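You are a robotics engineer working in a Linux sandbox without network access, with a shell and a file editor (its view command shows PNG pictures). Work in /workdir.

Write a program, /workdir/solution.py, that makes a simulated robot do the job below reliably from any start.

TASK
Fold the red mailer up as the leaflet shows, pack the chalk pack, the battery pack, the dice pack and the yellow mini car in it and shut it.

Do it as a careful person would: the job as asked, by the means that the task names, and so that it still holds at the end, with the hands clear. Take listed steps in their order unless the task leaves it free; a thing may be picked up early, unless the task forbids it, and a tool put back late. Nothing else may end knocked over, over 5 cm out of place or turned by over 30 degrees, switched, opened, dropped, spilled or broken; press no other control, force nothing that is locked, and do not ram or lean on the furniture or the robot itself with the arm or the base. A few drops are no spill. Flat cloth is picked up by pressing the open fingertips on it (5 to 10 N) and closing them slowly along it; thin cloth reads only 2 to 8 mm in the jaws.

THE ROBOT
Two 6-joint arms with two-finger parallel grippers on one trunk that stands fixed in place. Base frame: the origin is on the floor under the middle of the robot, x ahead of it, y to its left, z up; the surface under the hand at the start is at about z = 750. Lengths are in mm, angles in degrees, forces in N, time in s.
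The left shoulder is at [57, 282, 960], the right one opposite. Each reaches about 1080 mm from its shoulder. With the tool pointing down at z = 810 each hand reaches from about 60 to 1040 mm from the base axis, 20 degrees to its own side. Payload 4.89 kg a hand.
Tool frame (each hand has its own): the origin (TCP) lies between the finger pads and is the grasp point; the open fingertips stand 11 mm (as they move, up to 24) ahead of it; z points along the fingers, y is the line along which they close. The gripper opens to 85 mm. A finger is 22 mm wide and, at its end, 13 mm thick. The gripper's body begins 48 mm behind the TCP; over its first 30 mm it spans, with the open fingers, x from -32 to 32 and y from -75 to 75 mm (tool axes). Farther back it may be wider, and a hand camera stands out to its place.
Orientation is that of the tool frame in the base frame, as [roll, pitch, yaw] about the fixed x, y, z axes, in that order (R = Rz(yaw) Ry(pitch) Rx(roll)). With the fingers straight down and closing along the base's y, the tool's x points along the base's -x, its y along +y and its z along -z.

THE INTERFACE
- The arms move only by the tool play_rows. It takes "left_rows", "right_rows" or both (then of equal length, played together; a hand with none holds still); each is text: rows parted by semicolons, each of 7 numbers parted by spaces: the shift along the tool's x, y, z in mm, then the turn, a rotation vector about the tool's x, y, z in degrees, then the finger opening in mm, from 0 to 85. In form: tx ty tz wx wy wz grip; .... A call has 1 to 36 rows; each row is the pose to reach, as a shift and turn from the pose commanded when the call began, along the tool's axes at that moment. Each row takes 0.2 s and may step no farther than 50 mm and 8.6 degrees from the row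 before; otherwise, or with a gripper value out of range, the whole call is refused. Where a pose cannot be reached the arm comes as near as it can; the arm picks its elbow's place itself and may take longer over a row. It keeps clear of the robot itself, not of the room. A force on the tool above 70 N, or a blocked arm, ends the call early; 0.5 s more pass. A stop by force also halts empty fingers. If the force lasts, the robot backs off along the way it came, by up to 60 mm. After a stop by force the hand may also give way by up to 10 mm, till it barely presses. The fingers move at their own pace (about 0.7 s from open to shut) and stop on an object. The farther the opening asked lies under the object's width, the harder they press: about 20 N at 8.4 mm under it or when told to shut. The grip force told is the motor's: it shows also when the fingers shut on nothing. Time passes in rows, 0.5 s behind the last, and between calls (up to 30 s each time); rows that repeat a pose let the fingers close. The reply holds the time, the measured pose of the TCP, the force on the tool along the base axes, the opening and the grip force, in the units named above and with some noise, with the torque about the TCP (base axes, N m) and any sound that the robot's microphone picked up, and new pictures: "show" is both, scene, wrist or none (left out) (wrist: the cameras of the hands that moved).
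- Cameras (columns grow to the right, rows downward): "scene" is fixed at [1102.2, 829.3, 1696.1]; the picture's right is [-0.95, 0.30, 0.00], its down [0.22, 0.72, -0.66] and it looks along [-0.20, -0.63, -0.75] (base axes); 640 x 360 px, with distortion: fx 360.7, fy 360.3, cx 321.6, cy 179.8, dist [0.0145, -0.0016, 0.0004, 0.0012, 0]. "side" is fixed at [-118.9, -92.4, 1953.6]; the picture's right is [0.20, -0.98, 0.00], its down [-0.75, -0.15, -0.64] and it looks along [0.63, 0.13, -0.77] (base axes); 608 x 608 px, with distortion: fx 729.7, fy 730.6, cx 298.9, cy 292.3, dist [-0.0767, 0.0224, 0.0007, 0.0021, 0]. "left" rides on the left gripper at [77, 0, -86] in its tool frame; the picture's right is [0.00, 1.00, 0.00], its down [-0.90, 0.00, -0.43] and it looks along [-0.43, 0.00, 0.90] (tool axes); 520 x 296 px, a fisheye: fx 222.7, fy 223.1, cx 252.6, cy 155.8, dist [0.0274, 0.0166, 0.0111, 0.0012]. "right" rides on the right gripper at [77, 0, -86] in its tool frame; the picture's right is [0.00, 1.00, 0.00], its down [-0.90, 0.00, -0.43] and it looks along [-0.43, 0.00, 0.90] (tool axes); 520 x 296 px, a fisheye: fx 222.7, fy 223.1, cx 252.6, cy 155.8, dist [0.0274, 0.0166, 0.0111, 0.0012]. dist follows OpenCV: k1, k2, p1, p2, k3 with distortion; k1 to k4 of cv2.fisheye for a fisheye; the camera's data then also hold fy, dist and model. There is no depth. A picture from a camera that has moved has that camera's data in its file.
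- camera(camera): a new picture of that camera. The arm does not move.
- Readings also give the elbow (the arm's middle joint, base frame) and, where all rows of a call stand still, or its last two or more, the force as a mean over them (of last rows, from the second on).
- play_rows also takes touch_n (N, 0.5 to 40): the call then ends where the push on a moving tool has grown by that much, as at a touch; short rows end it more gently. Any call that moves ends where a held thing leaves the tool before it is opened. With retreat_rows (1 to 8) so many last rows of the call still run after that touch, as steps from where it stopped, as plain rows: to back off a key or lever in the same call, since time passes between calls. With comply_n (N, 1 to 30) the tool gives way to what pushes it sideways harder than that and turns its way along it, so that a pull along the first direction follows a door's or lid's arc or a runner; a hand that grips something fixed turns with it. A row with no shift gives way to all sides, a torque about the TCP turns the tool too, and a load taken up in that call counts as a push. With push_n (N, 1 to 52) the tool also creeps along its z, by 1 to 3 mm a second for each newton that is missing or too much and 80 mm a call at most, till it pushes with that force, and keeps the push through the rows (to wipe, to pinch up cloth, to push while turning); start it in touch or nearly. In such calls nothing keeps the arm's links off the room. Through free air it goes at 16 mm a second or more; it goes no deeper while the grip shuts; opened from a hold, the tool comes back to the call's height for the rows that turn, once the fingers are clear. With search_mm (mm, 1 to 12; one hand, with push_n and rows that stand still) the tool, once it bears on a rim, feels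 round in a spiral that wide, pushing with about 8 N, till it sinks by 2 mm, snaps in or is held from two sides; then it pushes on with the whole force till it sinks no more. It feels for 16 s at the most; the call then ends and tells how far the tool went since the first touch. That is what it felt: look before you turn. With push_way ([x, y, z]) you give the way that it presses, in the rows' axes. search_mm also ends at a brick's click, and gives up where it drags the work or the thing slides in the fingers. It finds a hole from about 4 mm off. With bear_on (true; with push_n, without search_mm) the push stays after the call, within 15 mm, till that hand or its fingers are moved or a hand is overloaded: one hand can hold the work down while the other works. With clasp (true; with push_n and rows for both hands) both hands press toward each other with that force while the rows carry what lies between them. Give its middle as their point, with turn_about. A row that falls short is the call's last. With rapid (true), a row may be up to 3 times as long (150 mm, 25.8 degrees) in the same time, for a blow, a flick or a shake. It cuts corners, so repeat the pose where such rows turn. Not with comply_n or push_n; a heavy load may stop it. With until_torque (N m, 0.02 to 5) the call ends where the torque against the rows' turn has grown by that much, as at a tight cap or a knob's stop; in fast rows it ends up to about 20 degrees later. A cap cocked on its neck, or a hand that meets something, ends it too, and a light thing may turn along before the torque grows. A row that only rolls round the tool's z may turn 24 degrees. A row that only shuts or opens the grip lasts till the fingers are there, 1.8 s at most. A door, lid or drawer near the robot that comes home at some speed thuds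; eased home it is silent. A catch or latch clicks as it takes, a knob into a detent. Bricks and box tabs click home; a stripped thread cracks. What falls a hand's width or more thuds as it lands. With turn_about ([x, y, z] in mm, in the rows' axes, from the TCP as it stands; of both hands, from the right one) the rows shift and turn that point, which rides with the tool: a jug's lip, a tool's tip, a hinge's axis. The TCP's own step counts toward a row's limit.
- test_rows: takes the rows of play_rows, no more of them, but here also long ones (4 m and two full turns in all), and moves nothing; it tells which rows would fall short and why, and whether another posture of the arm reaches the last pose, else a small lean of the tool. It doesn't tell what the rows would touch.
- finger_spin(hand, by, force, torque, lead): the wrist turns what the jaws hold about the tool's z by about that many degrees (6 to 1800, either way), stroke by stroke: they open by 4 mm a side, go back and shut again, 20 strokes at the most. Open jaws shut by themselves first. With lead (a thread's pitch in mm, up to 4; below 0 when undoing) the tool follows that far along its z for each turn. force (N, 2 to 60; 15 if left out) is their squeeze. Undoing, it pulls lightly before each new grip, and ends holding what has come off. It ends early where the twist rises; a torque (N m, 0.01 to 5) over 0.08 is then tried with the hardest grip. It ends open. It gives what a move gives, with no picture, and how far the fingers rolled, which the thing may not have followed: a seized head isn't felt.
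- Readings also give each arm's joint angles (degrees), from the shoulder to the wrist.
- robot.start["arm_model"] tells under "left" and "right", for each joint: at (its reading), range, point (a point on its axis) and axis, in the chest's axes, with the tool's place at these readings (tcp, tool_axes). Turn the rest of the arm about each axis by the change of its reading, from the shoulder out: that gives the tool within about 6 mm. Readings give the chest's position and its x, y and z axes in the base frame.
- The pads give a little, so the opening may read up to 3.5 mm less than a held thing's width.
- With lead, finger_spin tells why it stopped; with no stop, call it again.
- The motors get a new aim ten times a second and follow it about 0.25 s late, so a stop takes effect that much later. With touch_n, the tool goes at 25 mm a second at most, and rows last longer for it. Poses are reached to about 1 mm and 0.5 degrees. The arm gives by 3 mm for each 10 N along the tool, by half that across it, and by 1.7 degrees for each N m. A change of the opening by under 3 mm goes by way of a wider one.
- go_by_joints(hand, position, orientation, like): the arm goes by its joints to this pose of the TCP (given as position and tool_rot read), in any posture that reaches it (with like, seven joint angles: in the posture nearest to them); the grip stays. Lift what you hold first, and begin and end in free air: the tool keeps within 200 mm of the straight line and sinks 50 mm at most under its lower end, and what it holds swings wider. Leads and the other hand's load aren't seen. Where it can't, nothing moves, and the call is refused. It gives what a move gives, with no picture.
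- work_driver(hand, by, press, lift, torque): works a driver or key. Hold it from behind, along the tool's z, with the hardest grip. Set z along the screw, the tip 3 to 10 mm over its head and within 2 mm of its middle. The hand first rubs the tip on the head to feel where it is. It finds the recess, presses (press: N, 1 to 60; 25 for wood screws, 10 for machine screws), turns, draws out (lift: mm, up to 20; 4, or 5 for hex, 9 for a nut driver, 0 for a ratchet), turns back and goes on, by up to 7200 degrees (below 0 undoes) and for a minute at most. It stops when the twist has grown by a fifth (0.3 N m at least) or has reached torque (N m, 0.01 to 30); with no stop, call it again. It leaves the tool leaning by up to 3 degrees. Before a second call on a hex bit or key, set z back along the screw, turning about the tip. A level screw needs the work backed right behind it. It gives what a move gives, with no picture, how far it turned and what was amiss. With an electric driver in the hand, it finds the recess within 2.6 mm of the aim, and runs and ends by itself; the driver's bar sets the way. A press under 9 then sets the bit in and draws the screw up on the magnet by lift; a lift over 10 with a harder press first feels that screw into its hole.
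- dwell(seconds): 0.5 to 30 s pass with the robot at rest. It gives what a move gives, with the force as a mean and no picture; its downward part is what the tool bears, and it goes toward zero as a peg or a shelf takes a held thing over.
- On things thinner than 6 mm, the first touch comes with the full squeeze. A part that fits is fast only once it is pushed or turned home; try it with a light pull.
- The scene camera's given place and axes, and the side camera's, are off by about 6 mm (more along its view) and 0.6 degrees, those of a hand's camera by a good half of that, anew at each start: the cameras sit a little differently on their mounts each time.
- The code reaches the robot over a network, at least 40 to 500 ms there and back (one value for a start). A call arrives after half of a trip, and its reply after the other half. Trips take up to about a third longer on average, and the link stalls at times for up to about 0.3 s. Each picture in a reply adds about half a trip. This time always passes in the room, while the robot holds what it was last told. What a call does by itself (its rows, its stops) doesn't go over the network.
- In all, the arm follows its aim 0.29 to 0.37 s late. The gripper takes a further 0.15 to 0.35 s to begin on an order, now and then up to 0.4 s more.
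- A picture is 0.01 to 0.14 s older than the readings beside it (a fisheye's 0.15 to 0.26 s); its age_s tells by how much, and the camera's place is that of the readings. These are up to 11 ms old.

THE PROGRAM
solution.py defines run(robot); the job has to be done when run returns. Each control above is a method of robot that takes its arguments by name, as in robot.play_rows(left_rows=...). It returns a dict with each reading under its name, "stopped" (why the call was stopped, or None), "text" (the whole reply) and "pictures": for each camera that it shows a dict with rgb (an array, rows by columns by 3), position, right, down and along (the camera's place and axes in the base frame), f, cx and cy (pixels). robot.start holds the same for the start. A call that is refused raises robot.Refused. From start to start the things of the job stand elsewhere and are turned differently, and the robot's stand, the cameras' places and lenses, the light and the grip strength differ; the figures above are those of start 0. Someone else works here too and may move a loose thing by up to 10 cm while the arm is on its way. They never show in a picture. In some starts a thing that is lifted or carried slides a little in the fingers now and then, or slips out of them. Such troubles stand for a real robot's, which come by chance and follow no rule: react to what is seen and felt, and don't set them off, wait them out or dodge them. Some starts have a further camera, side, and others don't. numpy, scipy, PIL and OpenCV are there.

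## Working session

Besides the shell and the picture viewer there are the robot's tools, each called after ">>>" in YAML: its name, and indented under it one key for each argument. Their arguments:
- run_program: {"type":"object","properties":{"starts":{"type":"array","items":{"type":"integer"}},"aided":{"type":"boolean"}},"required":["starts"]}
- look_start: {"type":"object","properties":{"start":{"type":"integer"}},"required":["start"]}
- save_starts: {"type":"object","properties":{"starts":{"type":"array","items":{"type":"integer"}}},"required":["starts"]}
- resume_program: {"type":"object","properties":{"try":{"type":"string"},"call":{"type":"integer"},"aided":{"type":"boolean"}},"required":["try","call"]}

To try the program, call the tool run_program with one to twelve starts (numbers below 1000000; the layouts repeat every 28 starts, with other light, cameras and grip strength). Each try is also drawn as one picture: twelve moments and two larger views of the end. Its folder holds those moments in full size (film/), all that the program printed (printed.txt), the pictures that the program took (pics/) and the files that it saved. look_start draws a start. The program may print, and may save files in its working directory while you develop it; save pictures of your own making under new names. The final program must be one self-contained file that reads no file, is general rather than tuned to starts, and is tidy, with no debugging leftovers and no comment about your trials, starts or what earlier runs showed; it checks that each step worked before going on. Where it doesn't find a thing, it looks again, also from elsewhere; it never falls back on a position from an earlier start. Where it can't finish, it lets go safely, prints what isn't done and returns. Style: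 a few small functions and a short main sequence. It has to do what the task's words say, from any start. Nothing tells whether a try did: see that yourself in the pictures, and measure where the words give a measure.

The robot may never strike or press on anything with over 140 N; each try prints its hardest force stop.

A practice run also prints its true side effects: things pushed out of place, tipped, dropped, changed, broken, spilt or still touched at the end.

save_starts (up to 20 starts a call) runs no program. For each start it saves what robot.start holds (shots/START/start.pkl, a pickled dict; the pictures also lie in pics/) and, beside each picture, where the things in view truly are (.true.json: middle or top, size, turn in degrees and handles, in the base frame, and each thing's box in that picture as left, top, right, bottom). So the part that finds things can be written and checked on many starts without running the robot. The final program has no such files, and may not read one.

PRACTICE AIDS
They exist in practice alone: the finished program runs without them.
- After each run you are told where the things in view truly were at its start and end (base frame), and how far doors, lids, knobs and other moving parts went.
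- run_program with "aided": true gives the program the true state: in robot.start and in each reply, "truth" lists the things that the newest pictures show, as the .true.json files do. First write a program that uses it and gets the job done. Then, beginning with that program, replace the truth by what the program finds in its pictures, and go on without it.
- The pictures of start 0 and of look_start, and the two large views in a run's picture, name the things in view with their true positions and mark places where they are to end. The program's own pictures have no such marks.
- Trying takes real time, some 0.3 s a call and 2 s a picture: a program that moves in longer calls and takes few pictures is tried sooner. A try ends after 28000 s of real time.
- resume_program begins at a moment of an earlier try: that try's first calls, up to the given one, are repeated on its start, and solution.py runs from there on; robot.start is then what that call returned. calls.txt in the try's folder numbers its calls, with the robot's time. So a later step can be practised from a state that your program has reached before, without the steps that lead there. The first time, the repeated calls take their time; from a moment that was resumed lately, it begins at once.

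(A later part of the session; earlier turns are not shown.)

```bash
cd /workdir/src; cat 10_geometry.py 20_mailer.py 30_arms.py
```

```text
"""Fold the red mailer, pack the four goods in it and shut it.

One hand pins the mailer to the table while the other works on a crease.  Before each step the mailer is
measured in the pictures and the step is rehearsed against a model of the arms and the room; where it
would not fit, the mailer is first slid to a better place.  Units are mm, degrees, N and s.
"""
import contextlib
import itertools
import re
from collections import namedtuple

import cv2
import numpy as np
from scipy import ndimage, sparse
from scipy.spatial import ConvexHull, cKDTree
from scipy.spatial.transform import Rotation

X, Y, Z = np.eye(3)
TABLE = 750.0
HANDS = ("left", "right")
CAMERAS = ("scene", *HANDS)
OTHER = {"left": "right", "right": "left"}
BOTH = (1, -1)


class Trouble(Exception):
    """A step did not go as it should."""


# ---------------------------------------------------------------- geometry

def sin(degrees):
    return np.sin(np.radians(degrees))


def cos(degrees):
    return np.cos(np.radians(degrees))


def atan(y, x):
    return np.degrees(np.arctan2(y, x))


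def wrap(degrees):
    return (degrees + 180) % 360 - 180


def vec(*parts):
    return np.array(parts, float)


def norm(v):
    return np.linalg.norm(v, axis=-1)


def unit(v):
    return v / norm(v)[..., None]


def dot(a, b):
    return (a * b).sum(-1)


def heading(degrees):
    return np.stack([cos(degrees), sin(degrees), 0 * degrees], -1)


def turn(axis, degrees):
    return Rotation.from_rotvec(np.multiply.outer(degrees, axis), degrees=True).as_matrix()


def axes(z, x):
    """Axes with this z and with x as near as may be to the given one."""
    z = unit(z)
    x = unit(x - z * (x @ z))
    return np.c_[x, np.cross(z, x), z]


class Pose:
    """A place and axes; for a tool also the finger opening."""

    def __init__(self, p, R, grip=0.0):
        self.p, self.R, self.grip = np.asarray(p, float), R, grip

    def __matmul__(self, other):
        return Pose(self.p + self.R @ other.p, self.R @ other.R, other.grip)

    def inverse(self):
        return Pose(-self.R.T @ self.p, self.R.T)

    def apply(self, points):
        return self.p + points @ self.R.T

    def shifted(self, by):
        return Pose(self.p + by, self.R, self.grip)

    def backed(self, distance):
        return self.shifted(-distance * self.R[:, 2])

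    def opened(self, grip):
        return Pose(self.p, self.R, grip)


WORLD = Pose((0, 0, 0), np.eye(3))


def on_table(x, y, yaw):
    return Pose((x, y, TABLE), turn(Z, yaw))


def apart(a, b):
    """How far two places (x, y, yaw) lie apart, with a degree counted as what it moves the mailer's rim."""
    x, y, yaw = (a - b).T
    return np.sqrt(x ** 2 + y ** 2 + (2.5 * wrap(yaw)) ** 2)


def placed(points, places):
    """The points of a thing that stands on the table, for each of the places (x, y, yaw)."""
    return at_height(places[:, :2], TABLE)[:, None] + points @ turn(Z, -places[:, 2])


def at_height(points, z):
    return np.c_[points, np.full(len(points), z)]


def in_batches(function, items, size):
    """What a function gives for many items, worked out for a few at a time."""
    return np.hstack([function(items[i:i + size]) for i in range(0, len(items), size)] or [[]])


def rim_of(outline, spacing):
    """Points along the sides of a polygon, and the outward direction at each."""
    corners = at_height(np.array(outline, float), 0)
    ahead = np.roll(corners, -1, 0)
    sense = np.sign(np.cross(corners, ahead)[:, 2].sum())
    points, outward = [], []
    for a, b in zip(corners, ahead):
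        count = int(norm(b - a) / spacing) + 1
        points += [a + (b - a) * (i + .5) / count for i in range(count)]
        outward += [sense * np.cross(unit(b - a), Z)] * count
    return np.array(points), np.array(outward)


def between(poses, step=45, swing=8):
    """The poses after the first, with as many put between them as these limits ask for."""
    rows = []
    for a, b in zip(poses, poses[1:]):
        spin = Rotation.from_matrix(a.R.T @ b.R).as_rotvec(degrees=True)
        count = int(max(norm(b.p - a.p) / step, norm(spin) / swing)) + 1
        parts = np.arange(1, count + 1) / count
        rows += [Pose(a.p + t * (b.p - a.p), a.R @ R, a.grip + t * (b.grip - a.grip))
                 for t, R in zip(parts, turn(spin, parts))]
    return rows


def finger_length(grip):
    """How far the fingertips stand ahead of the TCP."""
    return np.sqrt(57 ** 2 - (grip / 2 - 6) ** 2) - 32.7


def leaning(toward, degrees, camera):
    """Tool axes with the fingers down, the wrist tipped toward one side and the camera on another."""
    return axes(-Z * cos(degrees) - toward * sin(degrees), camera)


def tips(point, R, grip=0.0):
    """The tool pose that has the middle between the fingertips at the point."""
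    return Pose(point - R[:, 2] * finger_length(grip), R, grip)


def outer_tip(point, out, lean, camera, slant=0.0):
    """The open tool, leaning outward and slanted sideways, with the end of the outer finger's pad at the point."""
    across, sideways = out * cos(lean) - Z * sin(lean), turn(out, slant)
    return tips(point + Z * 11 * abs(sin(slant)) - sideways @ across * 42.5, sideways @ leaning(out, lean, camera), 85)


# ---------------------------------------------------------------- the mailer
# Its frame lies on the table under the middle of the base, x to the right and y toward the lid.

CARD = 2.7
HALF_DEPTH, WALL, LID, WING_ROOT = 56.6, 58.5, 109.4, 91.8
SIDE = {1: "right", -1: "left"}
Panel = namedtuple("Panel", "parent hinge out outline")


def cut_blank():
    """The panels of the flat blank, each with the crease on which it hangs."""
    def mirrored(half):
        return half + [(-x, y) for x, y in reversed(half)]

    def strip(x0, y0, x1, y1):
        return [(x0, -y0), (x1, -y1), (x1, y1), (x0, y0)]

    panels = {
        "base": Panel(None, None, None, mirrored([(103.2, -56.6), (103.2, 56.6)])),
        "front wall": Panel("base", -56.6 * Y, -Y, mirrored([(100, -56.6), (100, -115), (11.5, -115), (6, -105)])),
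        "back wall": Panel("base", 56.6 * Y, Y, mirrored([(100, 56.6), (100, 115.1)])),
        "lid": Panel("back wall", 115.1 * Y, Y, mirrored([(91.8, 115.1), (91.8, 224.5)])),
        "tuck flap": Panel("lid", 224.5 * Y, Y, mirrored([(87.2, 224.5), (86.2, 260), (80, 271), (67, 276.3)])),
    }
    ear = [(100, 58.5), (151.5, 60), (151.5, 97), (126, 111), (100, 112.6)]
    wing = [(91.8, 116), (109, 123.5), (124, 137.5), (141, 163), (141, 199.5), (91.8, 217.3)]
    for s, side in SIDE.items():
        for name, parent, x, outline in (
                ("front ear", "front wall", 100, [(x, -y) for x, y in ear]),
                ("back ear", "back wall", 100, ear),
                ("lid wing", "lid", WING_ROOT, wing),
                ("outer wall", "base", 103.2, strip(103.2, 56.6, 162.3, 56.6)),
                ("wall top", f"{side} outer wall", 162.3, strip(162.3, 53, 169.1, 53)),
                ("inner wall", f"{side} wall top", 169.1, strip(169.1, 53, 225, 50.3))):
            panels[f"{side} {name}"] = Panel(parent, s * x * X, s * X, [(s * x, y) for x, y in outline])
    return panels


def carried_by(name):
    """The panels that move when this one is folded."""
    return [name] + [far for near, panel in PANELS.items() if panel.parent == name for far in carried_by(near)]


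def insides(spacing):
    """Evenly spread points inside each panel."""
    lattice = np.array(list(itertools.product(np.arange(-216, 217, spacing), np.arange(-110, 277, spacing), [1.0])))
    return {name: lattice[(lattice @ bounds.T).max(1) < 0] for name, bounds in BOUNDS.items()}


PANELS = cut_blank()
CREASES = list(PANELS)[1:]
RIMS = {name: rim_of(panel.outline, 7) for name, panel in PANELS.items()}
BOUNDS = {name: ConvexHull(panel.outline).equations for name, panel in PANELS.items()}
COARSE, FINE = insides(24), insides(8)
FACES = {name: np.vstack([COARSE[name], RIMS[name][0][::5], at_height(PANELS[name].outline, 1)]) for name in PANELS}


def folded(angles):
    """The pose of each panel in the mailer's frame, for these angles of the creases."""
    poses = {"base": WORLD}
    turns = turn(np.cross([PANELS[name].out for name in CREASES], Z) * [[angles[name]] for name in CREASES], 1.0)
    for name, R in zip(CREASES, turns):
        hinge = PANELS[name].hinge + Z * CARD / 2
        poses[name] = poses[PANELS[name].parent] @ Pose(hinge - R @ hinge, R)
    return poses


class Mailer:
    """Where the mailer lies (x, y, yaw) and how far each of its creases is folded."""

    def __init__(self, place=(0, 0, 0), angles=()):
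        self.place = vec(*place)
        self.angles = {**dict.fromkeys(CREASES, 0.0), **dict(angles)}

    @property
    def frame(self):
        return on_table(*self.place)

    def bent(self, angles):
        return Mailer(self.place, {**self.angles, **angles})

    def points(self, which=FACES):
        """Points all over the card, in the mailer's frame."""
        return np.vstack([pose.apply(which[name]) for name, pose in folded(self.angles).items()])

    @property
    def lid_lean(self):
        """How far the lid leans back from upright."""
        return 90 - self.angles["back wall"] - self.angles["lid"]

    def lid_axes(self, lean):
        """The middle of the lid's hinge, the way up the lid and the way out of its inner face, at this lean."""
        wall = self.angles["back wall"]
        hinge = vec(0, HALF_DEPTH + WALL * cos(wall), CARD / 2 + WALL * sin(wall))
        return hinge, vec(0, sin(lean), cos(lean)), vec(0, -cos(lean), sin(lean))


# ---------------------------------------------------------------- the arms and the room as solids

UPPER_ARM, FOREARM, WRIST_LINK, WRIST_OFFSET, WRIST_TO_TCP = 425.0, 392.2, 100.0, 134.0, 242.0
SHOULDER = {"left": vec(60, 420, 960), "right": vec(60, -420, 960)}
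ARM_RADII = vec(62, 62, 62, 62, 50, 50, 50, 58, 46, 46, 48, 44, 42)
TOOL_RADII = vec(11, 11, 16, 16, 34, 34, 42, 24)
RADII = np.r_[ARM_RADII, TOOL_RADII]
TOOL, FOREARM_ON, LINKS = slice(len(ARM_RADII), None), slice(4, None), slice(4, 10)
Posture = namedtuple("Posture", "balls slack")


def tool_balls(grip):
    """Centres of balls that fill the gripper and its camera, in the tool's frame."""
    finger, tip = grip / 2 + 5, finger_length(grip)
    return np.array([(0, finger, tip - 11), (0, -finger, tip - 11), (0, finger + 8, tip - 42),
                     (0, -finger - 8, tip - 42), (0, 38, -72), (0, -38, -72), (0, 0, -120), (77, 0, -90)])


def posture(name, poses, places=None):
    """An arm along a path, which is given in the base frame or else in the mailer's at each of the places.

    Gives the centres of balls that fill the arm and how far it stays from its limits, by place and pose.
    """
    origin, spin = np.zeros((1, 3)), np.eye(3)[None]
    if places is not None:
        origin, spin = at_height(places[:, :2], TABLE), turn(Z, places[:, 2])
    p = origin[:, None] + np.array([pose.p for pose in poses]) @ spin.transpose(0, 2, 1)
    R = spin[:, None] @ np.array([pose.R for pose in poses])
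    hand, shoulder, z = (1 if name == "right" else -1), SHOULDER[name], R[..., 2]
    wrist = p - WRIST_TO_TCP * z
    reach = wrist - shoulder
    radius = np.maximum(norm(reach[..., :2]), WRIST_OFFSET)
    out = heading(atan(reach[..., 1], reach[..., 0]) - hand * np.degrees(np.arcsin(WRIST_OFFSET / radius)))
    inward = hand * np.cross(Z, out)
    pitch = atan(dot(z, out), -z[..., 2])[..., None]
    link = out * cos(pitch) + Z * sin(pitch)
    knuckle = wrist - WRIST_LINK * link
    far, high = dot(knuckle - shoulder, out), knuckle[..., 2] - shoulder[2]
    span = np.hypot(far, high)
    bend = np.degrees(np.arccos(np.clip((span ** 2 - UPPER_ARM ** 2 - FOREARM ** 2) / (2 * UPPER_ARM * FOREARM), -1, 1)))
    lift = atan(far, high) - atan(FOREARM * sin(bend), UPPER_ARM + FOREARM * cos(bend))
    elbow = shoulder + UPPER_ARM * (out * sin(lift)[..., None] + Z * cos(lift)[..., None])
    cuff = knuckle - 127 * inward
    roll = atan(-dot(R[..., 0], np.cross(z, link)), -dot(R[..., 0], link))
    slack = np.min([UPPER_ARM + FOREARM - span, radius - WRIST_OFFSET - 50, 4 * (157.5 - bend), 4 * (lift + 90),
                    4 * (lift + bend + pitch[..., 0] + 60), 4 * (174 - abs(roll)), 400 * (.93 - abs(dot(z, inward))),
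                    cuff[..., 2] - TABLE - 73], 0)
    slack[:, 1:][abs(np.diff(roll)) > 180] = -100
    arm = [shoulder + 138 * inward + t * (elbow - shoulder) for t in (0, .5, 1)]
    arm += [elbow + t * (cuff - elbow) for t in (0, .3, .55, .8, 1)]
    arm += [knuckle - 20 * link, knuckle + 30 * link, wrist - 20 * z, wrist + 30 * z, wrist + 80 * z]
    tool = p[..., None, :] + np.array([tool_balls(pose.grip) for pose in poses]) @ R.swapaxes(-1, -2)
    return Posture(np.concatenate([np.stack(arm, -2), tool], -2).astype(np.float32), slack)


def gap_between(balls, still):
    """The least gap, by place, between an arm on its path and the other at rest."""
    squares = dot(balls, balls)[..., None] + dot(still, still)[..., None, :] - 2 * balls @ still.swapaxes(-1, -2)
    return (np.sqrt(np.maximum(squares.min(-3), 0)) - RADII[:, None] - RADII).min((-1, -2))


def gap_to_card(card, balls, places, part=LINKS):
    """The least gap, by place, between a part of an arm on its path and the points of the mailer in a tree."""
    local = (balls[..., part, :] - at_height(places[:, :2], TABLE)[:, None, None]) @ turn(Z, places[:, 2])[:, None]
    return (card.query(local, distance_upper_bound=110)[0] - RADII[part]).min((-1, -2))


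class Solid:
    """A convex solid, bounded by planes, each given as a point and an outward normal."""

    def __init__(self, *planes):
        self.planes = planes
        self.normals = np.array([normal for _, normal in planes], np.float32)
        self.offsets = np.array([point @ normal for point, normal in planes], np.float32)

    def distance(self, points):
        return (self.normals @ points.reshape(-1, 3).T - self.offsets[:, None]).max(0).reshape(points.shape[:-1])


def block(frame, size):
    """A block that stands on the frame's origin."""
    sides = [(frame.apply(s * axis * half), frame.R @ (s * axis))
             for axis, half in ((X, size[0] / 2), (Y, size[1] / 2)) for s in BOTH]
    return Solid(*sides, (frame.apply(Z * size[2]), Z))


DEPTH, SHEET, BOARD = 600, (420, 297), (150, 300, 9)
LEANING_SHEET = Pose(SHEET[1] / 2 * vec(0, sin(30), cos(30)), turn(X, 60))


def leaflet_sheet(place):
    return on_table(*place) @ LEANING_SHEET


class Room:
    """The places of the table's front edge, the leaflet and the board, and what has to keep clear of them."""

    def __init__(self, table, leaflet, board):
        self.table, self.leaflet, self.board = table, leaflet, board

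    def solids(self):
        table, sheet = on_table(*self.table), leaflet_sheet(self.leaflet)
        tent = block(on_table(*self.leaflet) @ Pose(130 * Y, np.eye(3)), (SHEET[0], 260, 260))
        return (Solid((table.apply(DEPTH * Y), -table.R[:, 1])), Solid(*tent.planes, (sheet.p, sheet.R[:, 2])),
                block(on_table(0, 0, 0), (380, 1160, 60)), block(on_table(*self.board), (*BOARD[:2], 32)))

    def gap(self, points, radii=0.0):
        return np.min([solid.distance(points) for solid in self.solids()], 0) - radii

    def support(self, points):
        """How far points lie within the table's front edge and between the things that stand on it."""
        x, y, _ = np.moveaxis(on_table(*self.table).inverse().apply(points), -1, 0)
        ends = on_table(*self.table).inverse().apply(at_height(np.array([self.leaflet[:2], self.board[:2]]), TABLE))[:, 0]
        return np.minimum(y, np.minimum(x - ends.min() + 80, ends.max() + 80 - x))

    def margin(self, arm):
        """How far an arm stays from its limits and from the room, by place."""
        return np.minimum(arm.slack, self.gap(arm.balls, RADII).min(-1)).min(-1)

    def mailer_margin(self, mailer, places):
        """How far the mailer stays from other things and its base from the table's edge, by place."""
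        def margin(some):
            return np.minimum(self.gap(placed(points, some)).min(-1), self.support(placed(FACES["base"], some)).min(-1))

        points = mailer.points()
        return in_batches(margin, places, 500)
```

```bash
cd /workdir/src; cat 40_robot.py 60_plan.py
```

```text
# ---------------------------------------------------------------- moving the hands

class Rig:
    """The robot, its latest readings and what is known of the room and the mailer."""

    def __init__(self, robot):
        self.robot, self.readings, self.heard = robot, dict(robot.start), ""
        self.room, self.mailer = None, Mailer()
        self.mounts = {camera: np.zeros(6) for camera in CAMERAS}
        self.hands = {name: Hand(self, name) for name in HANDS}

    def call(self, control, **arguments):
        reply = getattr(self.robot, control)(**arguments)
        self.readings.update(reply)
        self.heard += " ".join(re.findall(r"heard:.*", reply["text"]))
        return reply


class Hand:
    """One hand.  Poses and directions are in the mailer's frame unless another is named."""

    def __init__(self, rig, name):
        self.rig, self.name = rig, name
        self.aim = self.measured().opened(min(self.opening, 85))

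    def reading(self, what):
        return np.array(self.rig.readings[f"{self.name}_{what}"], float)

    @property
    def opening(self):
        return float(self.reading("opening"))

    @property
    def here(self):
        return self.rig.mailer.frame.inverse() @ self.aim

    def measured(self):
        return Pose(self.reading("position"), Rotation.from_euler("xyz", self.reading("tool_rot"), True).as_matrix())

    def felt(self, direction):
        """The force on the tool along a direction."""
        return self.reading("wrist_force") @ self.rig.mailer.frame.R @ direction

    def take_stock(self):
        """Work out the commanded pose anew from the measured one and from how the arm gives under load."""
        pose = self.measured()
        load = pose.R.T @ self.reading("wrist_force")
        give = load * (.17, .17, .3) if norm(load) > 2.5 else np.zeros(3)
        self.aim = pose.shifted(-pose.R @ give).opened(self.aim.grip)

    def row_text(self, pose):
        step = self.aim.inverse() @ pose
        numbers = (*step.p, *Rotation.from_matrix(step.R).as_rotvec(degrees=True), np.clip(pose.grip, 0, 85))
        return " ".join(f"{number:.2f}" for number in numbers)

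    def play(self, rows, **options):
        """Play rows in the base frame, in as many calls as it takes.  Tells whether a touch ended them."""
        while rows:
            near = itertools.takewhile(lambda row: np.trace(self.aim.R.T @ row.R) > -.7, rows[:36])
            count = max(1, len(list(near)))
            text = "; ".join(map(self.row_text, rows[:count]))
            stopped = self.rig.call("play_rows", **{f"{self.name}_rows": text}, **options)["stopped"]
            self.aim = rows[count - 1]
            if stopped or "push_n" in options:
                self.take_stock()
            if stopped and "held thing left" in stopped:
                done = int(re.search(r"row (\d+)", stopped).group(1))
                rows = between([self.aim, rows[done - 1]]) + rows[done:]
            elif stopped and "touch_n" in options:
                return True
            elif stopped:
                raise Trouble(f"the {self.name} arm was stopped: {stopped}")
            else:
                rows = rows[count:]
        return False

    def move(self, *poses, step=45, hold=0, frame=None, **options):
        frame = frame or self.rig.mailer.frame
        rows = between([self.aim] + [frame @ pose for pose in poses], step)
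        return self.play(rows + rows[-1:] * hold, **options)

    def arrive(self, *poses, frame=None):
        """Move through free air and make sure of where the hand has come to."""
        self.move(*poses, frame=frame)
        goal = self.aim
        self.take_stock()
        if norm(self.aim.p - goal.p) > 3.5:
            self.move(goal, frame=WORLD)
            self.take_stock()
        self.require(norm(self.aim.p - goal.p) < 7, f"the {self.name} hand fell short")

    def travel(self, pose, frame=None):
        """Go to a pose in free air by a way that is clear of everything."""
        goal = (frame or self.rig.mailer.frame) @ pose
        self.arrive(*clear_way(self.rig, self.name, goal), frame=WORLD)

    def grip(self, opening, hold=2):
        self.move(self.here.opened(opening), hold=hold)

    def press(self, force, rows=6, aside=0.0, **options):
        way = [float(part) for part in self.aim.R.T @ -Z]
        self.play([self.aim.shifted(aside)] * rows, push_n=force, push_way=way, **options)

    def bear_down(self, force):
        """Press straight down, give way to any sideways strain, and go on pressing while the other hand works."""
        self.press(force, 8, bear_on=True)
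        self.press(force, 4, self.reading("wrist_force") * (.15, .15, 0), bear_on=True)

    def ease_off(self):
        self.move(self.measured().shifted(Z * 18).opened(self.aim.grip), frame=WORLD)
        self.take_stock()

    def wait(self, seconds):
        self.rig.call("dwell", seconds=seconds)

    def look(self, expected=()):
        """Measure the mailer again, which has to lie about where it lay when the step was planned."""
        before = self.rig.mailer.place
        measure(self.rig, shoot(self.rig), dict(expected))
        self.require(apart(self.rig.mailer.place, before) < 16, "the mailer has moved")

    def back_out(self):
        """Let go, and draw the fingers out of whatever they were doing."""
        self.take_stock()
        if self.reading("grasp_force") > 3 and self.opening > 1:
            self.grip(min(85, self.opening + 16))
        low = 210 - (self.aim.p[2] - TABLE)
        if low > 0:
            self.move(self.aim.backed(min(low, 70)), self.aim.backed(min(low, 70)).shifted(Z * low / 2), frame=WORLD, step=15)

    def require(self, condition, complaint):
        if not condition:
            raise Trouble(complaint)


class Rehearsal:
    """Stands in for a hand: notes the poses that a step asks for and has everything go well."""

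    opening = 0.0

    def __init__(self):
        self.poses, self.footing = [], []

    @property
    def here(self):
        return self.poses[-1]

    def move(self, *poses, **options):
        self.poses += poses

    arrive = travel = move

    def press(self, force, rows=6):
        """Note the fingers that need the table under them.  Before the front wall the other finger will do."""
        self.footing += [tip for tip in self.here.apply(tool_balls(self.here.grip)[:2]) if tip[1] > -HALF_DEPTH]

    def felt(self, direction):
        return 20.0

    def nothing(self, *arguments, **options):
        pass

    grip = ease_off = wait = look = require = nothing


# ---------------------------------------------------------------- planning

Way = namedtuple("Way", "hand work pin")
PLENTY = 40.0


class NoRoom(Trouble):
    """There is no place for the mailer at which a step leaves the margin that was asked for."""


def standing(rig, name):
    return posture(name, [rig.hands[name].aim]).balls


def free_gaps(rig, name, poses):
    """The least gaps that an arm on a path leaves to its limits, the other arm, the room, the mailer and the table."""
    arm = posture(name, poses)
    balls = arm.balls[0]
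    card = cKDTree(rig.mailer.frame.apply(rig.mailer.points())).query(balls)[0]
    gaps = np.array([rig.room.gap(balls), card, balls[..., 2] - TABLE + 10]) - RADII
    return np.r_[arm.slack.min(), gap_between(arm.balls, standing(rig, OTHER[name])) - 10, gaps.min((1, 2))]


def arched_path(start, goal, bulge, laps):
    """Poses from start to goal: the wrist bulges out on the way and the tool rolls by so many laps more."""
    def twist(R):
        rest = axes(R[:, 2], X).T @ R
        return atan(rest[1, 0], rest[0, 0])

    roll = wrap(twist(goal.R) - twist(start.R)) + 360 * laps
    first, last = start.backed(WRIST_TO_TCP), goal.backed(WRIST_TO_TCP)
    knots = [(0, 0), *((t, 1) for t in np.linspace(0, 1, 6 + int(abs(roll) / 30))), (1, 0)]
    poses = []
    for t, out in knots:
        R = axes((1 - t) * start.R[:, 2] + t * goal.R[:, 2], X) @ turn(Z, twist(start.R) + t * roll)
        wrist = Pose((1 - t) * first.p + t * last.p + out * bulge, R, start.grip + t * (goal.grip - start.grip))
        poses.append(wrist.backed(-WRIST_TO_TCP))
    return poses


def clear_way(rig, name, goal):
    """The shortest of several arched paths to the goal that keeps clear of everything."""
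    start = rig.hands[name].aim
    home = unit((SHOULDER[name] - (start.p + goal.p) / 2) * (1, 1, 0))
    wanted = np.minimum(free_gaps(rig, name, [start]), free_gaps(rig, name, [goal])).clip(max=25) - 4
    bulges = [up * Z + back * home for up in (0, 50, 110, 180, 260) for back in (0, 70, 160, -90)]
    passable = []
    for bulge, laps in itertools.product(sorted(bulges, key=norm), (0, 1, -1)):
        path = arched_path(start, goal, bulge, laps)
        gaps = free_gaps(rig, name, between(path, 30, 20))
        if (gaps >= wanted).all():
            return path
        if (gaps > wanted.clip(max=0) - 5).all():
            passable.append(((gaps - wanted).min(), path))
    if not passable:
        raise Trouble(f"no clear way for the {name} hand")
    return max(passable, key=lambda pair: pair[0])[1]


def viewpoint(target, bearing, tilt, distance):
    """The tool pose whose camera looks at the target from this side, tilt and distance."""
    R = leaning(heading(bearing), tilt - 10, heading(bearing))
    eye = target + distance * (heading(bearing) * sin(tilt) + Z * cos(tilt))
    return Pose(eye - R @ (77, 0, -86), R, 85)


def go_to_first(rig, name, poses, suits=lambda pose: True):
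    """Take the hand to the first of the poses that suits and that it can get to."""
    for pose in poses:
        if free_gaps(rig, name, [pose]).min() > 25 and suits(pose):
            try:
                path = clear_way(rig, name, pose)
            except Trouble:
                continue
            rig.hands[name].arrive(*path, frame=WORLD)
            return True
    return False


def watch(rig, name, suits=lambda pose: True):
    """Take the hand to its own side of the mailer, with its camera on it."""
    target = rig.mailer.frame.apply(vec(0, 30, 40))
    home = SHOULDER[name] - target
    outward = -1 if name == "left" else 1
    views = itertools.product((440, 540, 660), (10, -10, 30, -30, 55, -55, 80, -80), (42, 28, 55))
    return go_to_first(rig, name, (viewpoint(target, atan(home[1], home[0]) + outward * aside, tilt, distance)
                                   for distance, aside, tilt in views), suits)


def make_room(rig, name, path):
    """Get the other hand out of the way of this one's path, which is given in the base frame."""
    other, balls = OTHER[name], posture(name, path).balls

    def clear(pose):
        return gap_between(balls, posture(other, [pose]).balls)[0] > 35

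    if not clear(rig.hands[other].aim) and not watch(rig, other, clear):
        bearings = vec(0, 30, 60, 90) * (1 if other == "left" else -1)
        parks = [Pose(SHOULDER[other] + 380 * heading(b) + 150 * Z, axes(-Z, -heading(b)), 85) for b in bearings]
        if not go_to_first(rig, other, parks, clear):
            raise Trouble(f"the {other} hand cannot make room")


def rehearse(work, mailer):
    """The poses that tell whether a piece of work fits, and the points that need the table under them."""
    hand = Rehearsal()
    work(hand, mailer)
    kept = hand.poses[:1]
    for pose in hand.poses:
        marks = np.array([(0, 0, -WRIST_TO_TCP), (80, 0, 0)])
        if min(norm(pose.apply(marks) - seen.apply(marks)).max() for seen in kept) > 22:
            kept.append(pose)
    return kept, np.array([0 * Z, *hand.footing])


def rate_ways(room, step, mailer, places):
    """The margin that each way of doing a step leaves, by way and place."""
    rehearsals = {work: rehearse(work, mailer) for work in {way.work for way in step.ways}}
    card = cKDTree(np.vstack([mailer.points(), mailer.bent(step.result).points()]))

    def rate(some):
        arms, margins = {}, []

        def arm(name, path):
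            if (name, id(path)) not in arms:
                held = posture(name, path, some)
                margin = np.minimum(room.margin(held), PLENTY)
                fits = margin > 0
                margin[fits] = np.minimum(margin[fits], gap_to_card(card, held.balls[fits], some[fits]))
                arms[name, id(path)] = held.balls, margin
            return arms[name, id(path)]

        for way in step.ways:
            path, footing = rehearsals[way.work]
            worker, margin = arm(way.hand, path)
            margin = np.minimum(margin, room.support(placed(footing, some)).min(-1))
            if way.pin:
                holder, holder_margin = arm(OTHER[way.hand], way.pin)
                margin = np.minimum(margin, holder_margin)
                fits = margin > 0
                margin[fits] = np.minimum(margin[fits], gap_between(worker[fits], holder[fits, -1:]) + 10)
            if step.errands:
                margin = np.minimum(margin, gap_to_card(card, posture(way.hand, step.errands).balls, some, FOREARM_ON))
            margins.append(margin)
        return margins

    return in_batches(rate, places, 150)


def lies_clear(room, step, mailer, places):
    """How clear of everything the mailer lies before and after a step, by place."""
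    return np.minimum(*(room.mailer_margin(shape, places) for shape in (mailer, mailer.bent(step.result))))


def ways_that_fit(rig, step, enough):
    """The ways in which a step can be done where the mailer lies, the roomiest first."""
    here = rig.mailer.place[None]
    if lies_clear(rig.room, step, rig.mailer, here)[0] < 0:
        return []
    margins = rate_ways(rig.room, step, rig.mailer, here)[:, 0]
    return [step.ways[i] for i in np.argsort(-margins, kind="stable") if margins[i] > enough]


def best_next_place(rig, steps, places, effort, enough):
    """The index of the place at which the most of the coming steps fit well, for the least effort."""
    score, live, mailer, best = -effort / 150, np.flatnonzero(np.isfinite(effort)), rig.mailer, None
    for step in steps:
        live = live[lies_clear(rig.room, step, mailer, places[live]) > enough]
        live = np.random.default_rng(0).permutation(live)[:4000]
        margins = np.atleast_2d(rate_ways(rig.room, step, mailer, places[live])).max(0)
        live, margins = live[margins > enough], margins[margins > enough]
        if not len(live):
            break
        score[live] += 5 + 6 * np.log(1.5 * margins / enough)
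        best = max([*live, *([] if best is None else [best])], key=score.__getitem__)
        mailer = mailer.bent(step.result)
    if best is None:
        raise NoRoom("there is no room for it")
    return best


def slide_graph(rig, places, grips):
    """The moves between the places of a lattice, in one layer for each grip and a first one for having let go."""
    listed = places.reshape(-1, 3)
    margin = np.full(len(listed), -np.inf)
    near = (rig.room.support(at_height(listed[:, :2], TABLE)) > 40) & (abs(listed - rig.mailer.place)[:, :2].max(1) < 390)
    margin[near] = rig.room.mailer_margin(rig.mailer, listed[near])
    free = np.flatnonzero(margin > min(5, rig.room.mailer_margin(rig.mailer, rig.mailer.place[None])[0] - 2))
    node = np.arange(len(listed)).reshape(places.shape[:3])
    toll = 1 + np.clip(5 - margin / 5, 0, 20) ** 2 / 2
    card, links = cKDTree(rig.mailer.points()), []
    for layer, (name, poses) in enumerate(grips, 1):
        held, offset = np.zeros(len(listed), bool), layer * len(listed)
        for some in np.array_split(free, len(free) // 2000 + 1):
            arm = posture(name, poses, listed[some])
            fits = rig.room.margin(arm) > 16
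            held[some[fits]] = gap_to_card(card, arm.balls[fits], listed[some[fits]]) > 16
        a = np.flatnonzero(held)
        links.append((np.full(len(a), 250.0), a, a + offset))
        for shift in ((1, 0, 0), (0, 1, 0), (0, 0, 1), (1, 1, 0), (1, -1, 0)):
            b = np.roll(node, shift, (0, 1, 2)).ravel()[a]
            links.append((20 * norm(vec(*shift)) * (toll[a] + toll[b])[held[b]] / 2, a[held[b]] + offset, b[held[b]] + offset))
    lengths, *ends = map(np.concatenate, zip(*links))
    return sparse.csr_matrix((lengths, ends), (len(listed) * (len(grips) + 1),) * 2)


def slide_route(rig, steps, grips, turns, shunned, enough):
    """The legs, each a grip and a row of places, by which the mailer is best slid for the coming steps."""
    offsets = np.arange(-400, 401, 20)
    places = np.stack(np.meshgrid(offsets, offsets, turns, indexing="ij"), -1) + rig.mailer.place
    listed = places.reshape(-1, 3)
    start = apart(listed, rig.mailer.place).argmin()
    effort, before = sparse.csgraph.dijkstra(slide_graph(rig, places, grips), False, start, True)
    effort = effort[:len(listed)] + 900 * np.any([apart(listed, place) < 100 for place in shunned], 0)
    effort[start] = np.inf
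    nodes = [best_next_place(rig, steps, listed, effort, enough + 4)]
    while nodes[0] != start:
        nodes.insert(0, before[nodes[0]])
    return [(grips[layer - 1], listed[[node % len(listed) for node in leg]])
            for layer, leg in itertools.groupby(nodes, lambda node: node // len(listed)) if layer]


def smoothed(track):
    """Closely spaced places along a track, which start and end gently."""
    track = np.c_[track[:, :2], np.unwrap(track[:, 2], period=360)]
    return ndimage.uniform_filter1d(np.repeat(track[[0, *range(len(track)), -1]], 4, 0), 8, 0, mode="nearest")[3:-2]
```

```bash
cd /workdir/src; cat 70_steps.py
```

```text
# ---------------------------------------------------------------- folding
# A crease springs back by a good third, so each is bent well past square and held there for a while.

def pin(x, y, bearing, lean, camera=None):
    """The poses over and on a spot of the base where the shut fingers hold it down."""
    toward = heading(bearing)
    spot = tips(vec(x, y, CARD + 5 + 7 * sin(lean)), leaning(toward, lean, toward if camera is None else camera))
    return [spot.shifted(Z * 130), spot]


def nip(hand, edge, out, radius, camera):
    """Raise a flat edge a little: press a finger pad against it and lift by friction."""
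    def beside(gap, height, lean=2.5):
        return outer_tip(edge + gap * out + height * Z, out, lean, camera)

    def lifted(angle, squeeze):
        return touch.shifted(Z * (2 + radius * sin(angle)) - out * (squeeze + radius * (1 - cos(angle))))

    hand.travel(beside(8, 75))
    for gap, lean in ((7, 2.5), (5, 1.3), (6, 2.5), (4, 1)):
        hand.look()
        hand.arrive(beside(8, 14, lean))
        hand.move(beside(gap, 4.5, lean))
        hand.press(4)
        hand.move(*(hand.here.shifted(-out * gone) for gone in range(2, 24, 2)), touch_n=7)
        touch, squeeze = hand.here, 6.0
        for _ in range(3):
            hand.move(touch.shifted(-out * squeeze), step=1.6, hold=1)
            if hand.felt(out) > 13:
                break
            squeeze += np.clip((15.5 - hand.felt(out)) / 2.2, 1, 4)
        hand.move(*(lifted(angle, squeeze) for angle in np.linspace(200 / radius, 36, 7)))
        caught = hand.felt(out) > 2
        hand.move(lifted(28, .8 * squeeze), lifted(20, .5 * squeeze), lifted(14, -15), lifted(14, -25), beside(15, 55))
        if caught:
            return
    raise Trouble("the edge slips off the finger")


def scoop(hand, edge, out, radius, camera, top, slant=0):
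    """Get a finger under a raised edge and swing it up."""
    def at(angle, clear=0):
        height = radius * np.radians(angle)
        under = np.interp(height, (0, 5, 15, 30, 50), (3, 5, 8, 11, 13)) - clear
        point = edge - out * radius + Z * 3 + (out * cos(angle) + Z * sin(angle)) * (radius - under)
        return outer_tip(point, out, np.interp(height, (0, 15), (15, 30)), camera, slant)

    hand.look()
    hand.arrive(at(0, 12).shifted(Z * 45), at(0, 12).shifted(Z * 8))
    hand.move(at(0, 10), at(0), *(at(angle) for angle in np.linspace(250 / radius, top, 2 + top // 7)), hold=5)
    hand.move(*(at(angle) for angle in np.arange(top, .3 * top, -8)), at(.3 * top, 25), at(.3 * top, 35))
    hand.arrive(at(0, 25).shifted(Z * (radius * sin(top / 2) + 25)))


def sweeper(x, out, camera):
    """Poses of the shut fingers behind the front or back wall, by angle and distance from its crease."""
    def at(angle, radius=46, lean=None, aside=0):
        lean = np.clip(42 - .6 * (angle - 80), 0, 42) if lean is None else lean
        point = (x + aside) * X + out * (HALF_DEPTH + radius * cos(angle)) + Z * radius * sin(angle)
        return tips(point + 11 * (out * cos(lean) - Z * sin(lean)), leaning(out, lean, camera))
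    return at


def raise_front(hand, mailer, x, camera, slant):
    edge = vec(x, -HALF_DEPTH - WALL, 0)
    if mailer.angles["front wall"] < 9:
        nip(hand, edge, -Y, WALL, camera)
    else:
        hand.travel(outer_tip(edge - 12 * Y + 75 * Z, -Y, 15, camera, slant))
    scoop(hand, edge, -Y, WALL, camera, 95, slant)


def fold_back(hand, mailer, s, camera):
    """Lift the lid by a wing, go under it and sweep the back wall over."""
    at, wing = sweeper(67 * s, Y, camera), 50 * s
    if mailer.angles["back wall"] < 12:
        nip(hand, vec(117 * s, 211, 0), Y, 97, camera)
        scoop(hand, vec(117 * s, 212.5, 0), Y, 156, camera, 60)
    hand.travel(at(25, 205, 15, wing))
    hand.look({"back wall": 18, "lid": 10})
    hand.require(mailer.angles["back wall"] > 8, "the lid is still flat")
    hand.arrive(at(8, 185, 15, wing))
    under_wing = ((8, 150, 15), (20, 143, 25), (35, 138, 30), (50, 136, 35), (65, 134, 40), (80, 132, 42))
    hand.move(*(at(*spot, wing) for spot in under_wing), at(82, 120, 42), at(85, 80, 42), at(88, 48, 38), step=20)
    hand.move(*(at(angle) for angle in (*range(100, 160, 10), 158, 164, 170)))
    hand.wait(20)
    hand.move(*(at(angle) for angle in range(160, 70, -10)), at(72), at(65, 100, 45), at(50, 150, 30))


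def fold_front(hand, mailer, s):
    at = sweeper(45 * s, -Y, s * X)
    hand.travel(at(40, 130))
    hand.look()
    hand.arrive(at(26, 90))
    hand.move(at(22, 50), *(at(angle) for angle in (*range(40, 164, 12), 164)))
    hand.wait(20)
    hand.move(*(at(angle) for angle in (145, 135, 120, 105, 90, 72)), at(60, 115))


def fold_ears(hand, mailer, s):
    """Sweep the two ears of one side in with the shut fingers."""
    R = turn(X, 10) @ leaning(s * X, 40, -Y)
    for end, name in ((-1, "front"), (1, "back")):
        def spot(x, y, z):
            return tips(vec(s * x, end * y, z), R)

        def at(angle):
            return spot(100 + 34 * cos(angle) + 13 * sin(angle), HALF_DEPTH - 34 * sin(angle) + 13 * cos(angle), 15)

        if mailer.angles[f"{SIDE[s]} {name} ear"] > 70:
            continue
        hand.travel(spot(175, 112, 75))
        hand.look()
        hand.arrive(spot(150, 112, 35))
        hand.move(spot(137, 108, 15), spot(137, 75, 15), *(at(angle) for angle in range(45, 151, 15)), step=25)
        hand.wait(5)
        hand.move(*(at(angle) for angle in range(135, 59, -15)), spot(165, 25, 50), spot(180, 25, 90))


def roll_side(hand, mailer, s):
    """Stand the outer wall up, roll the inner wall over the ears and press its tabs home."""
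    def at(x, z, lean=0, grip=0):
        return tips(vec(s * x, 0, z), leaning(s * X, lean, -Y), grip)

    def under_strip(angle, radius, lean):
        return at(116 + radius * cos(angle), radius * sin(angle) - 10, lean, 35)

    outer, top, inner = (f"{SIDE[s]} {part}" for part in ("outer wall", "wall top", "inner wall"))
    if mailer.angles[outer] < 32:
        nip(hand, 225.5 * s * X, s * X, 57, -Y)
        scoop(hand, 225.5 * s * X, s * X, 122, -Y, 108)
        hand.look({outer: 46, inner: 9})
        hand.require(mailer.angles[outer] > 32, "the side strip is still flat")
    if mailer.angles[top] + mailer.angles[inner] < 50:
        angle = np.clip(mailer.angles[outer], 42, 60) - 10
        hand.travel(under_strip(angle + 5, 150, 20))
        hand.look()
        hand.move(under_strip(angle, 125, 28), under_strip(angle + 8, 108, 34), at(165, 75, 40, 35), at(125, 80, 45, 35), step=20)
        hand.move(at(100, 68, 42, 35), at(92, 55, 38, 35), step=8)
    else:
        behind_curl = at(95 + WALL * cos(mailer.angles[outer]), min(55, 8 + WALL * sin(mailer.angles[outer])), 42, 50)
        hand.travel(behind_curl.backed(60))
        hand.look()
        hand.move(behind_curl, at(92, 55, 38, 35), step=8)
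    hand.move(at(90, 40, 20, 35), at(88, 22, 5, 36), at(88, 6, 0, 36), step=8)
    hand.move(*(at(105.5 - grip / 2, 6 + .15 * (36 - grip), 0, grip) for grip in range(33, 8, -3)), at(100, 10), hold=6)
    hand.press(14)
    hand.wait(4)
    hand.move(at(100, 8, 0, 22), hold=3)
    hand.arrive(at(100, 78, 0, 22))
    hand.grip(0, hold=3)
    hand.move(at(99, 66))
    hand.press(25, rows=9)
    hand.ease_off()
    hand.arrive(at(115, 115))


LID_STOP = 24.0


def lid_stop(s):
    """The poses of a hand that holds the base down while the lid lies against its body."""
    spot = tips(vec(-18 * s, -14, CARD + 8), leaning(Y, LID_STOP, -Y))
    ahead = tips(vec(-18 * s, -25, 130), leaning(Y, 0, -Y))
    return [ahead, tips(vec(-18 * s, -25, 40), leaning(Y, 10, -Y)), spot]


def fold_wing(hand, mailer, s):
    """Push a wing round from behind, then squeeze it against the lid."""
    hinge, up, inside = mailer.lid_axes(LID_STOP + 1.5)
    R = axes(-s * X * sin(44) - up * cos(44), s * X)

    def at(out, ahead, grip=38, height=55):
        return tips(hinge + s * X * (WING_ROOT + out) + inside * (ahead - grip / 2) + up * height, R, grip)

    hand.travel(at(95, -25, height=80))
    hand.look()
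    hand.arrive(at(60, -28))
    hand.move(at(34, -26), at(34, -12), at(35, 0), at(33, 12), at(25, 24), at(13, 28), at(0, 28), at(-27, 28), step=8)
    hand.move(at(-27, 11, 13), hold=4)
    hand.wait(14)
    hand.move(at(-27, 28), at(40, 28), step=8)
    hand.arrive(at(85, 28, height=85))


def fold_tuck(hand, mailer, x, camera):
    """Pinch the tuck flap and crease it, though not so far that it loses the spring that keeps the lid shut."""
    def at(angle, lean, distance=20, grip=0):
        hinge, up, inside = mailer.lid_axes(lean)
        along = up * cos(angle) + inside * sin(angle)
        return tips(hinge + up * LID + along * distance + x * X, axes(-along, camera), grip)

    hand.travel(at(mailer.angles["tuck flap"], mailer.lid_lean, 85, 40))
    hand.look({name: mailer.angles[name] for name in ("lid", "tuck flap")})
    angle, lean = mailer.angles["tuck flap"], mailer.lid_lean
    hand.arrive(at(angle, lean, 66, 40))
    hand.move(at(angle, lean, 20, 40))
    hand.grip(0, hold=3)
    hand.move(*(at(angle + (110 - angle) * t, lean + (45 - lean) * min(1, 1.5 * t)) for t in np.linspace(0, 1, 16)))
    hand.wait(1)
    hand.move(*(at(110 - 45 * t, 45 - 12 * t) for t in np.linspace(0, 1, 8)))
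    hand.grip(30, hold=3)
    hand.arrive(at(65, 33, 95, 30))


# ---------------------------------------------------------------- packing and shutting

BITE = 4.0


def grasp(rig, name, spot):
    """The better of the two grasps across a good, with the fingertips on the table's level."""
    def merit(pose):
        arm = posture(name, [pose.shifted(Z * 40), pose.shifted(Z * 120)])
        return min(rig.room.margin(arm)[0], 15) + np.trace(pose.R.T @ rig.hands[name].aim.R)

    return max((tips(spot.middle, axes(-Z, s * heading(spot.yaw)), min(spot.width + 20, 60)) for s in BOTH), key=merit)


def pick_up(rig, name, good, onward):
    """Hover over a good till it is seen right below, feel for what it lies on and take it.  Gives the grasp."""
    hand, spot = rig.hands[name], search(rig, name, good)
    for _ in range(5):
        above = grasp(rig, name, spot).shifted(Z * 100)
        make_room(rig, name, [above.shifted(-Z * 100), *between([above, *onward], 80, 40)])
        hand.travel(above, WORLD)
        aimed, spot = spot, search(rig, name, good)
        if norm(spot.middle - aimed.middle) < 12 and norm(hand.aim.p - above.p) < 8:
            break
    else:
        raise Trouble(f"the {good.name} does not stay put")
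    low = grasp(rig, name, spot._replace(width=min(spot.width, good.size[1] + 2)))
    hand.arrive(low.shifted(Z * 42), frame=WORLD)
    hand.move(low.shifted(-Z * 3), touch_n=3, step=4, frame=WORLD)
    floor = hand.measured().p[2] - low.p[2]
    hand.require(floor < BOARD[2] + 5, f"something is in the way of the {good.name}")
    held = tips(spot.middle + Z * (floor + BITE), low.R, good.size[1])
    hand.move(held.opened(low.grip), held.opened(0), hold=5, frame=WORLD)
    hand.require(hand.opening > 12, f"the fingers missed the {good.name}")
    hand.arrive(held.shifted(Z * 95).opened(0), frame=WORLD)
    return held


def put_back(rig, name, held):
    """Set a good down where it was taken or, if the hand cannot get there, on whatever is below."""
    hand, above = rig.hands[name], held.shifted(Z * 60).opened(0)
    with contextlib.suppress(Trouble):
        make_room(rig, name, between([hand.aim, hand.aim.shifted(Z * 100), above], 80, 40))
        hand.move(hand.aim.shifted(Z * 60), frame=WORLD)
        hand.travel(above, WORLD)
    hand.move(hand.aim.shifted(Z * (held.p[2] - BOARD[2] - 5 - hand.aim.p[2])), touch_n=3, step=4, frame=WORLD)
    hand.grip(hand.opening + 14, hold=3)


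def put_in(hand, mailer, good):
    """Set a good down in the mailer, then shove it to the left to make room for the next."""
    width = good.size[1]

    def at(x, height, grip=0, span=width):
        return tips(vec(x, 3, CARD + BITE + height), axes(-Z, -Y), span).opened(grip)

    hand.travel(at(good.set_down, 105))
    hand.look()
    hand.require(hand.opening > 12, f"the {good.name} has slipped out")
    hand.arrive(at(good.set_down, 80))
    hand.move(at(good.set_down, -2), touch_n=3, step=5)
    hand.require(hand.here.p[2] < at(0, 30).p[2], f"the {good.name} does not go in")
    hand.grip(max(width, hand.opening) + 6, hold=3)
    hand.move(hand.here.shifted(Z * 34), step=10)
    if good.shove_to is not None:
        start, end = good.set_down + width / 2 + 20, good.shove_to + width / 2 + 13
        hand.grip(0, hold=3)
        hand.move(at(start, 34, span=0), at(start, 1, span=0), at(end, 1, span=0), at(end + 6, 1, span=0), step=8)
    hand.arrive(hand.here.shifted(Z * 110))


def wall_pin(s):
    """The poses of a hand that holds the mailer down by the top of a side wall, clear of the lid."""
    R, across = leaning(s * X, 48, -Y), s * X * cos(48) - Z * sin(48)
    return [tips(vec(s * x, -5, z) + across * 18, R, 36) for x, z in ((125, 130), (100.5, 85), (100.5, 65))]


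def shut_lid(hand, mailer, x, camera):
    """Straddle lid and tuck flap: one fingertip brings the lid down, the other steers the flap behind the wall."""
    span, reach = 46.0, 36.0

    def at(gape, back, lean=0, grip=85):
        hinge, up, inside = mailer.bent({"back wall": 91}).lid_axes(gape - 90)
        across = -Y * cos(lean) - Z * sin(lean)
        corner = hinge + up * (LID + CARD / 2) + x * X - inside * CARD / 2
        point = corner - up * back
        point = point + across * min(0, (corner - point) @ across)
        return tips(point + across * grip / 2, leaning(-Y, lean, camera), grip)

    def steering(gape, tuck):
        back = np.sqrt(span ** 2 - (reach * sin(tuck)) ** 2) - reach * cos(tuck)
        return at(gape, back, atan(reach * sin(tuck), back + reach * cos(tuck)) - gape, span), back

    gape = 90 + mailer.lid_lean
    if gape > 55:
        hand.travel(at(gape + 10, 10).shifted(Z * 70))
        hand.look({"lid": mailer.angles["lid"]})
        gape = 90 + mailer.lid_lean
        hand.arrive(at(gape + 10, 10))
        lowering = (at(g, np.interp(g, (35, 90), (16, 10))) for g in np.linspace(gape, 35, 16))
        hand.require(not hand.move(*lowering, touch_n=22), "something is in the way of the lid")
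        hand.move(*(at(35, 16, grip=grip) for grip in np.linspace(85, span, 11)[1:]), hold=2)
    else:
        hand.travel(at(35, 16, grip=span).shifted(Z * 70))
        hand.look()
        hand.move(at(35, 16, grip=span), step=6)
    hand.snap()
    hand.move(*(steering(35, tuck)[0] for tuck in range(62, 115, 4)))
    hand.snap()
    hand.move(*(steering(g, 114)[0] for g in range(33, 24, -2)), steering(23, 112)[0], steering(22, 108)[0])
    hand.snap()
    back = steering(22, 108)[1]
    hand.move(*(at(21, back, lean, span + 24 - lean) for lean in (20, 16, 12, 8, 4, 0)))
    hand.snap()
    hand.move(*(at(g, back, grip=70) for g in range(18, -1, -3)))
    hand.press(10)
    hand.snap()
    hand.wait(10)
    hand.move(hand.here.shifted(Z * 15), step=3)
    hand.arrive(hand.here.shifted(Z * 90))
```

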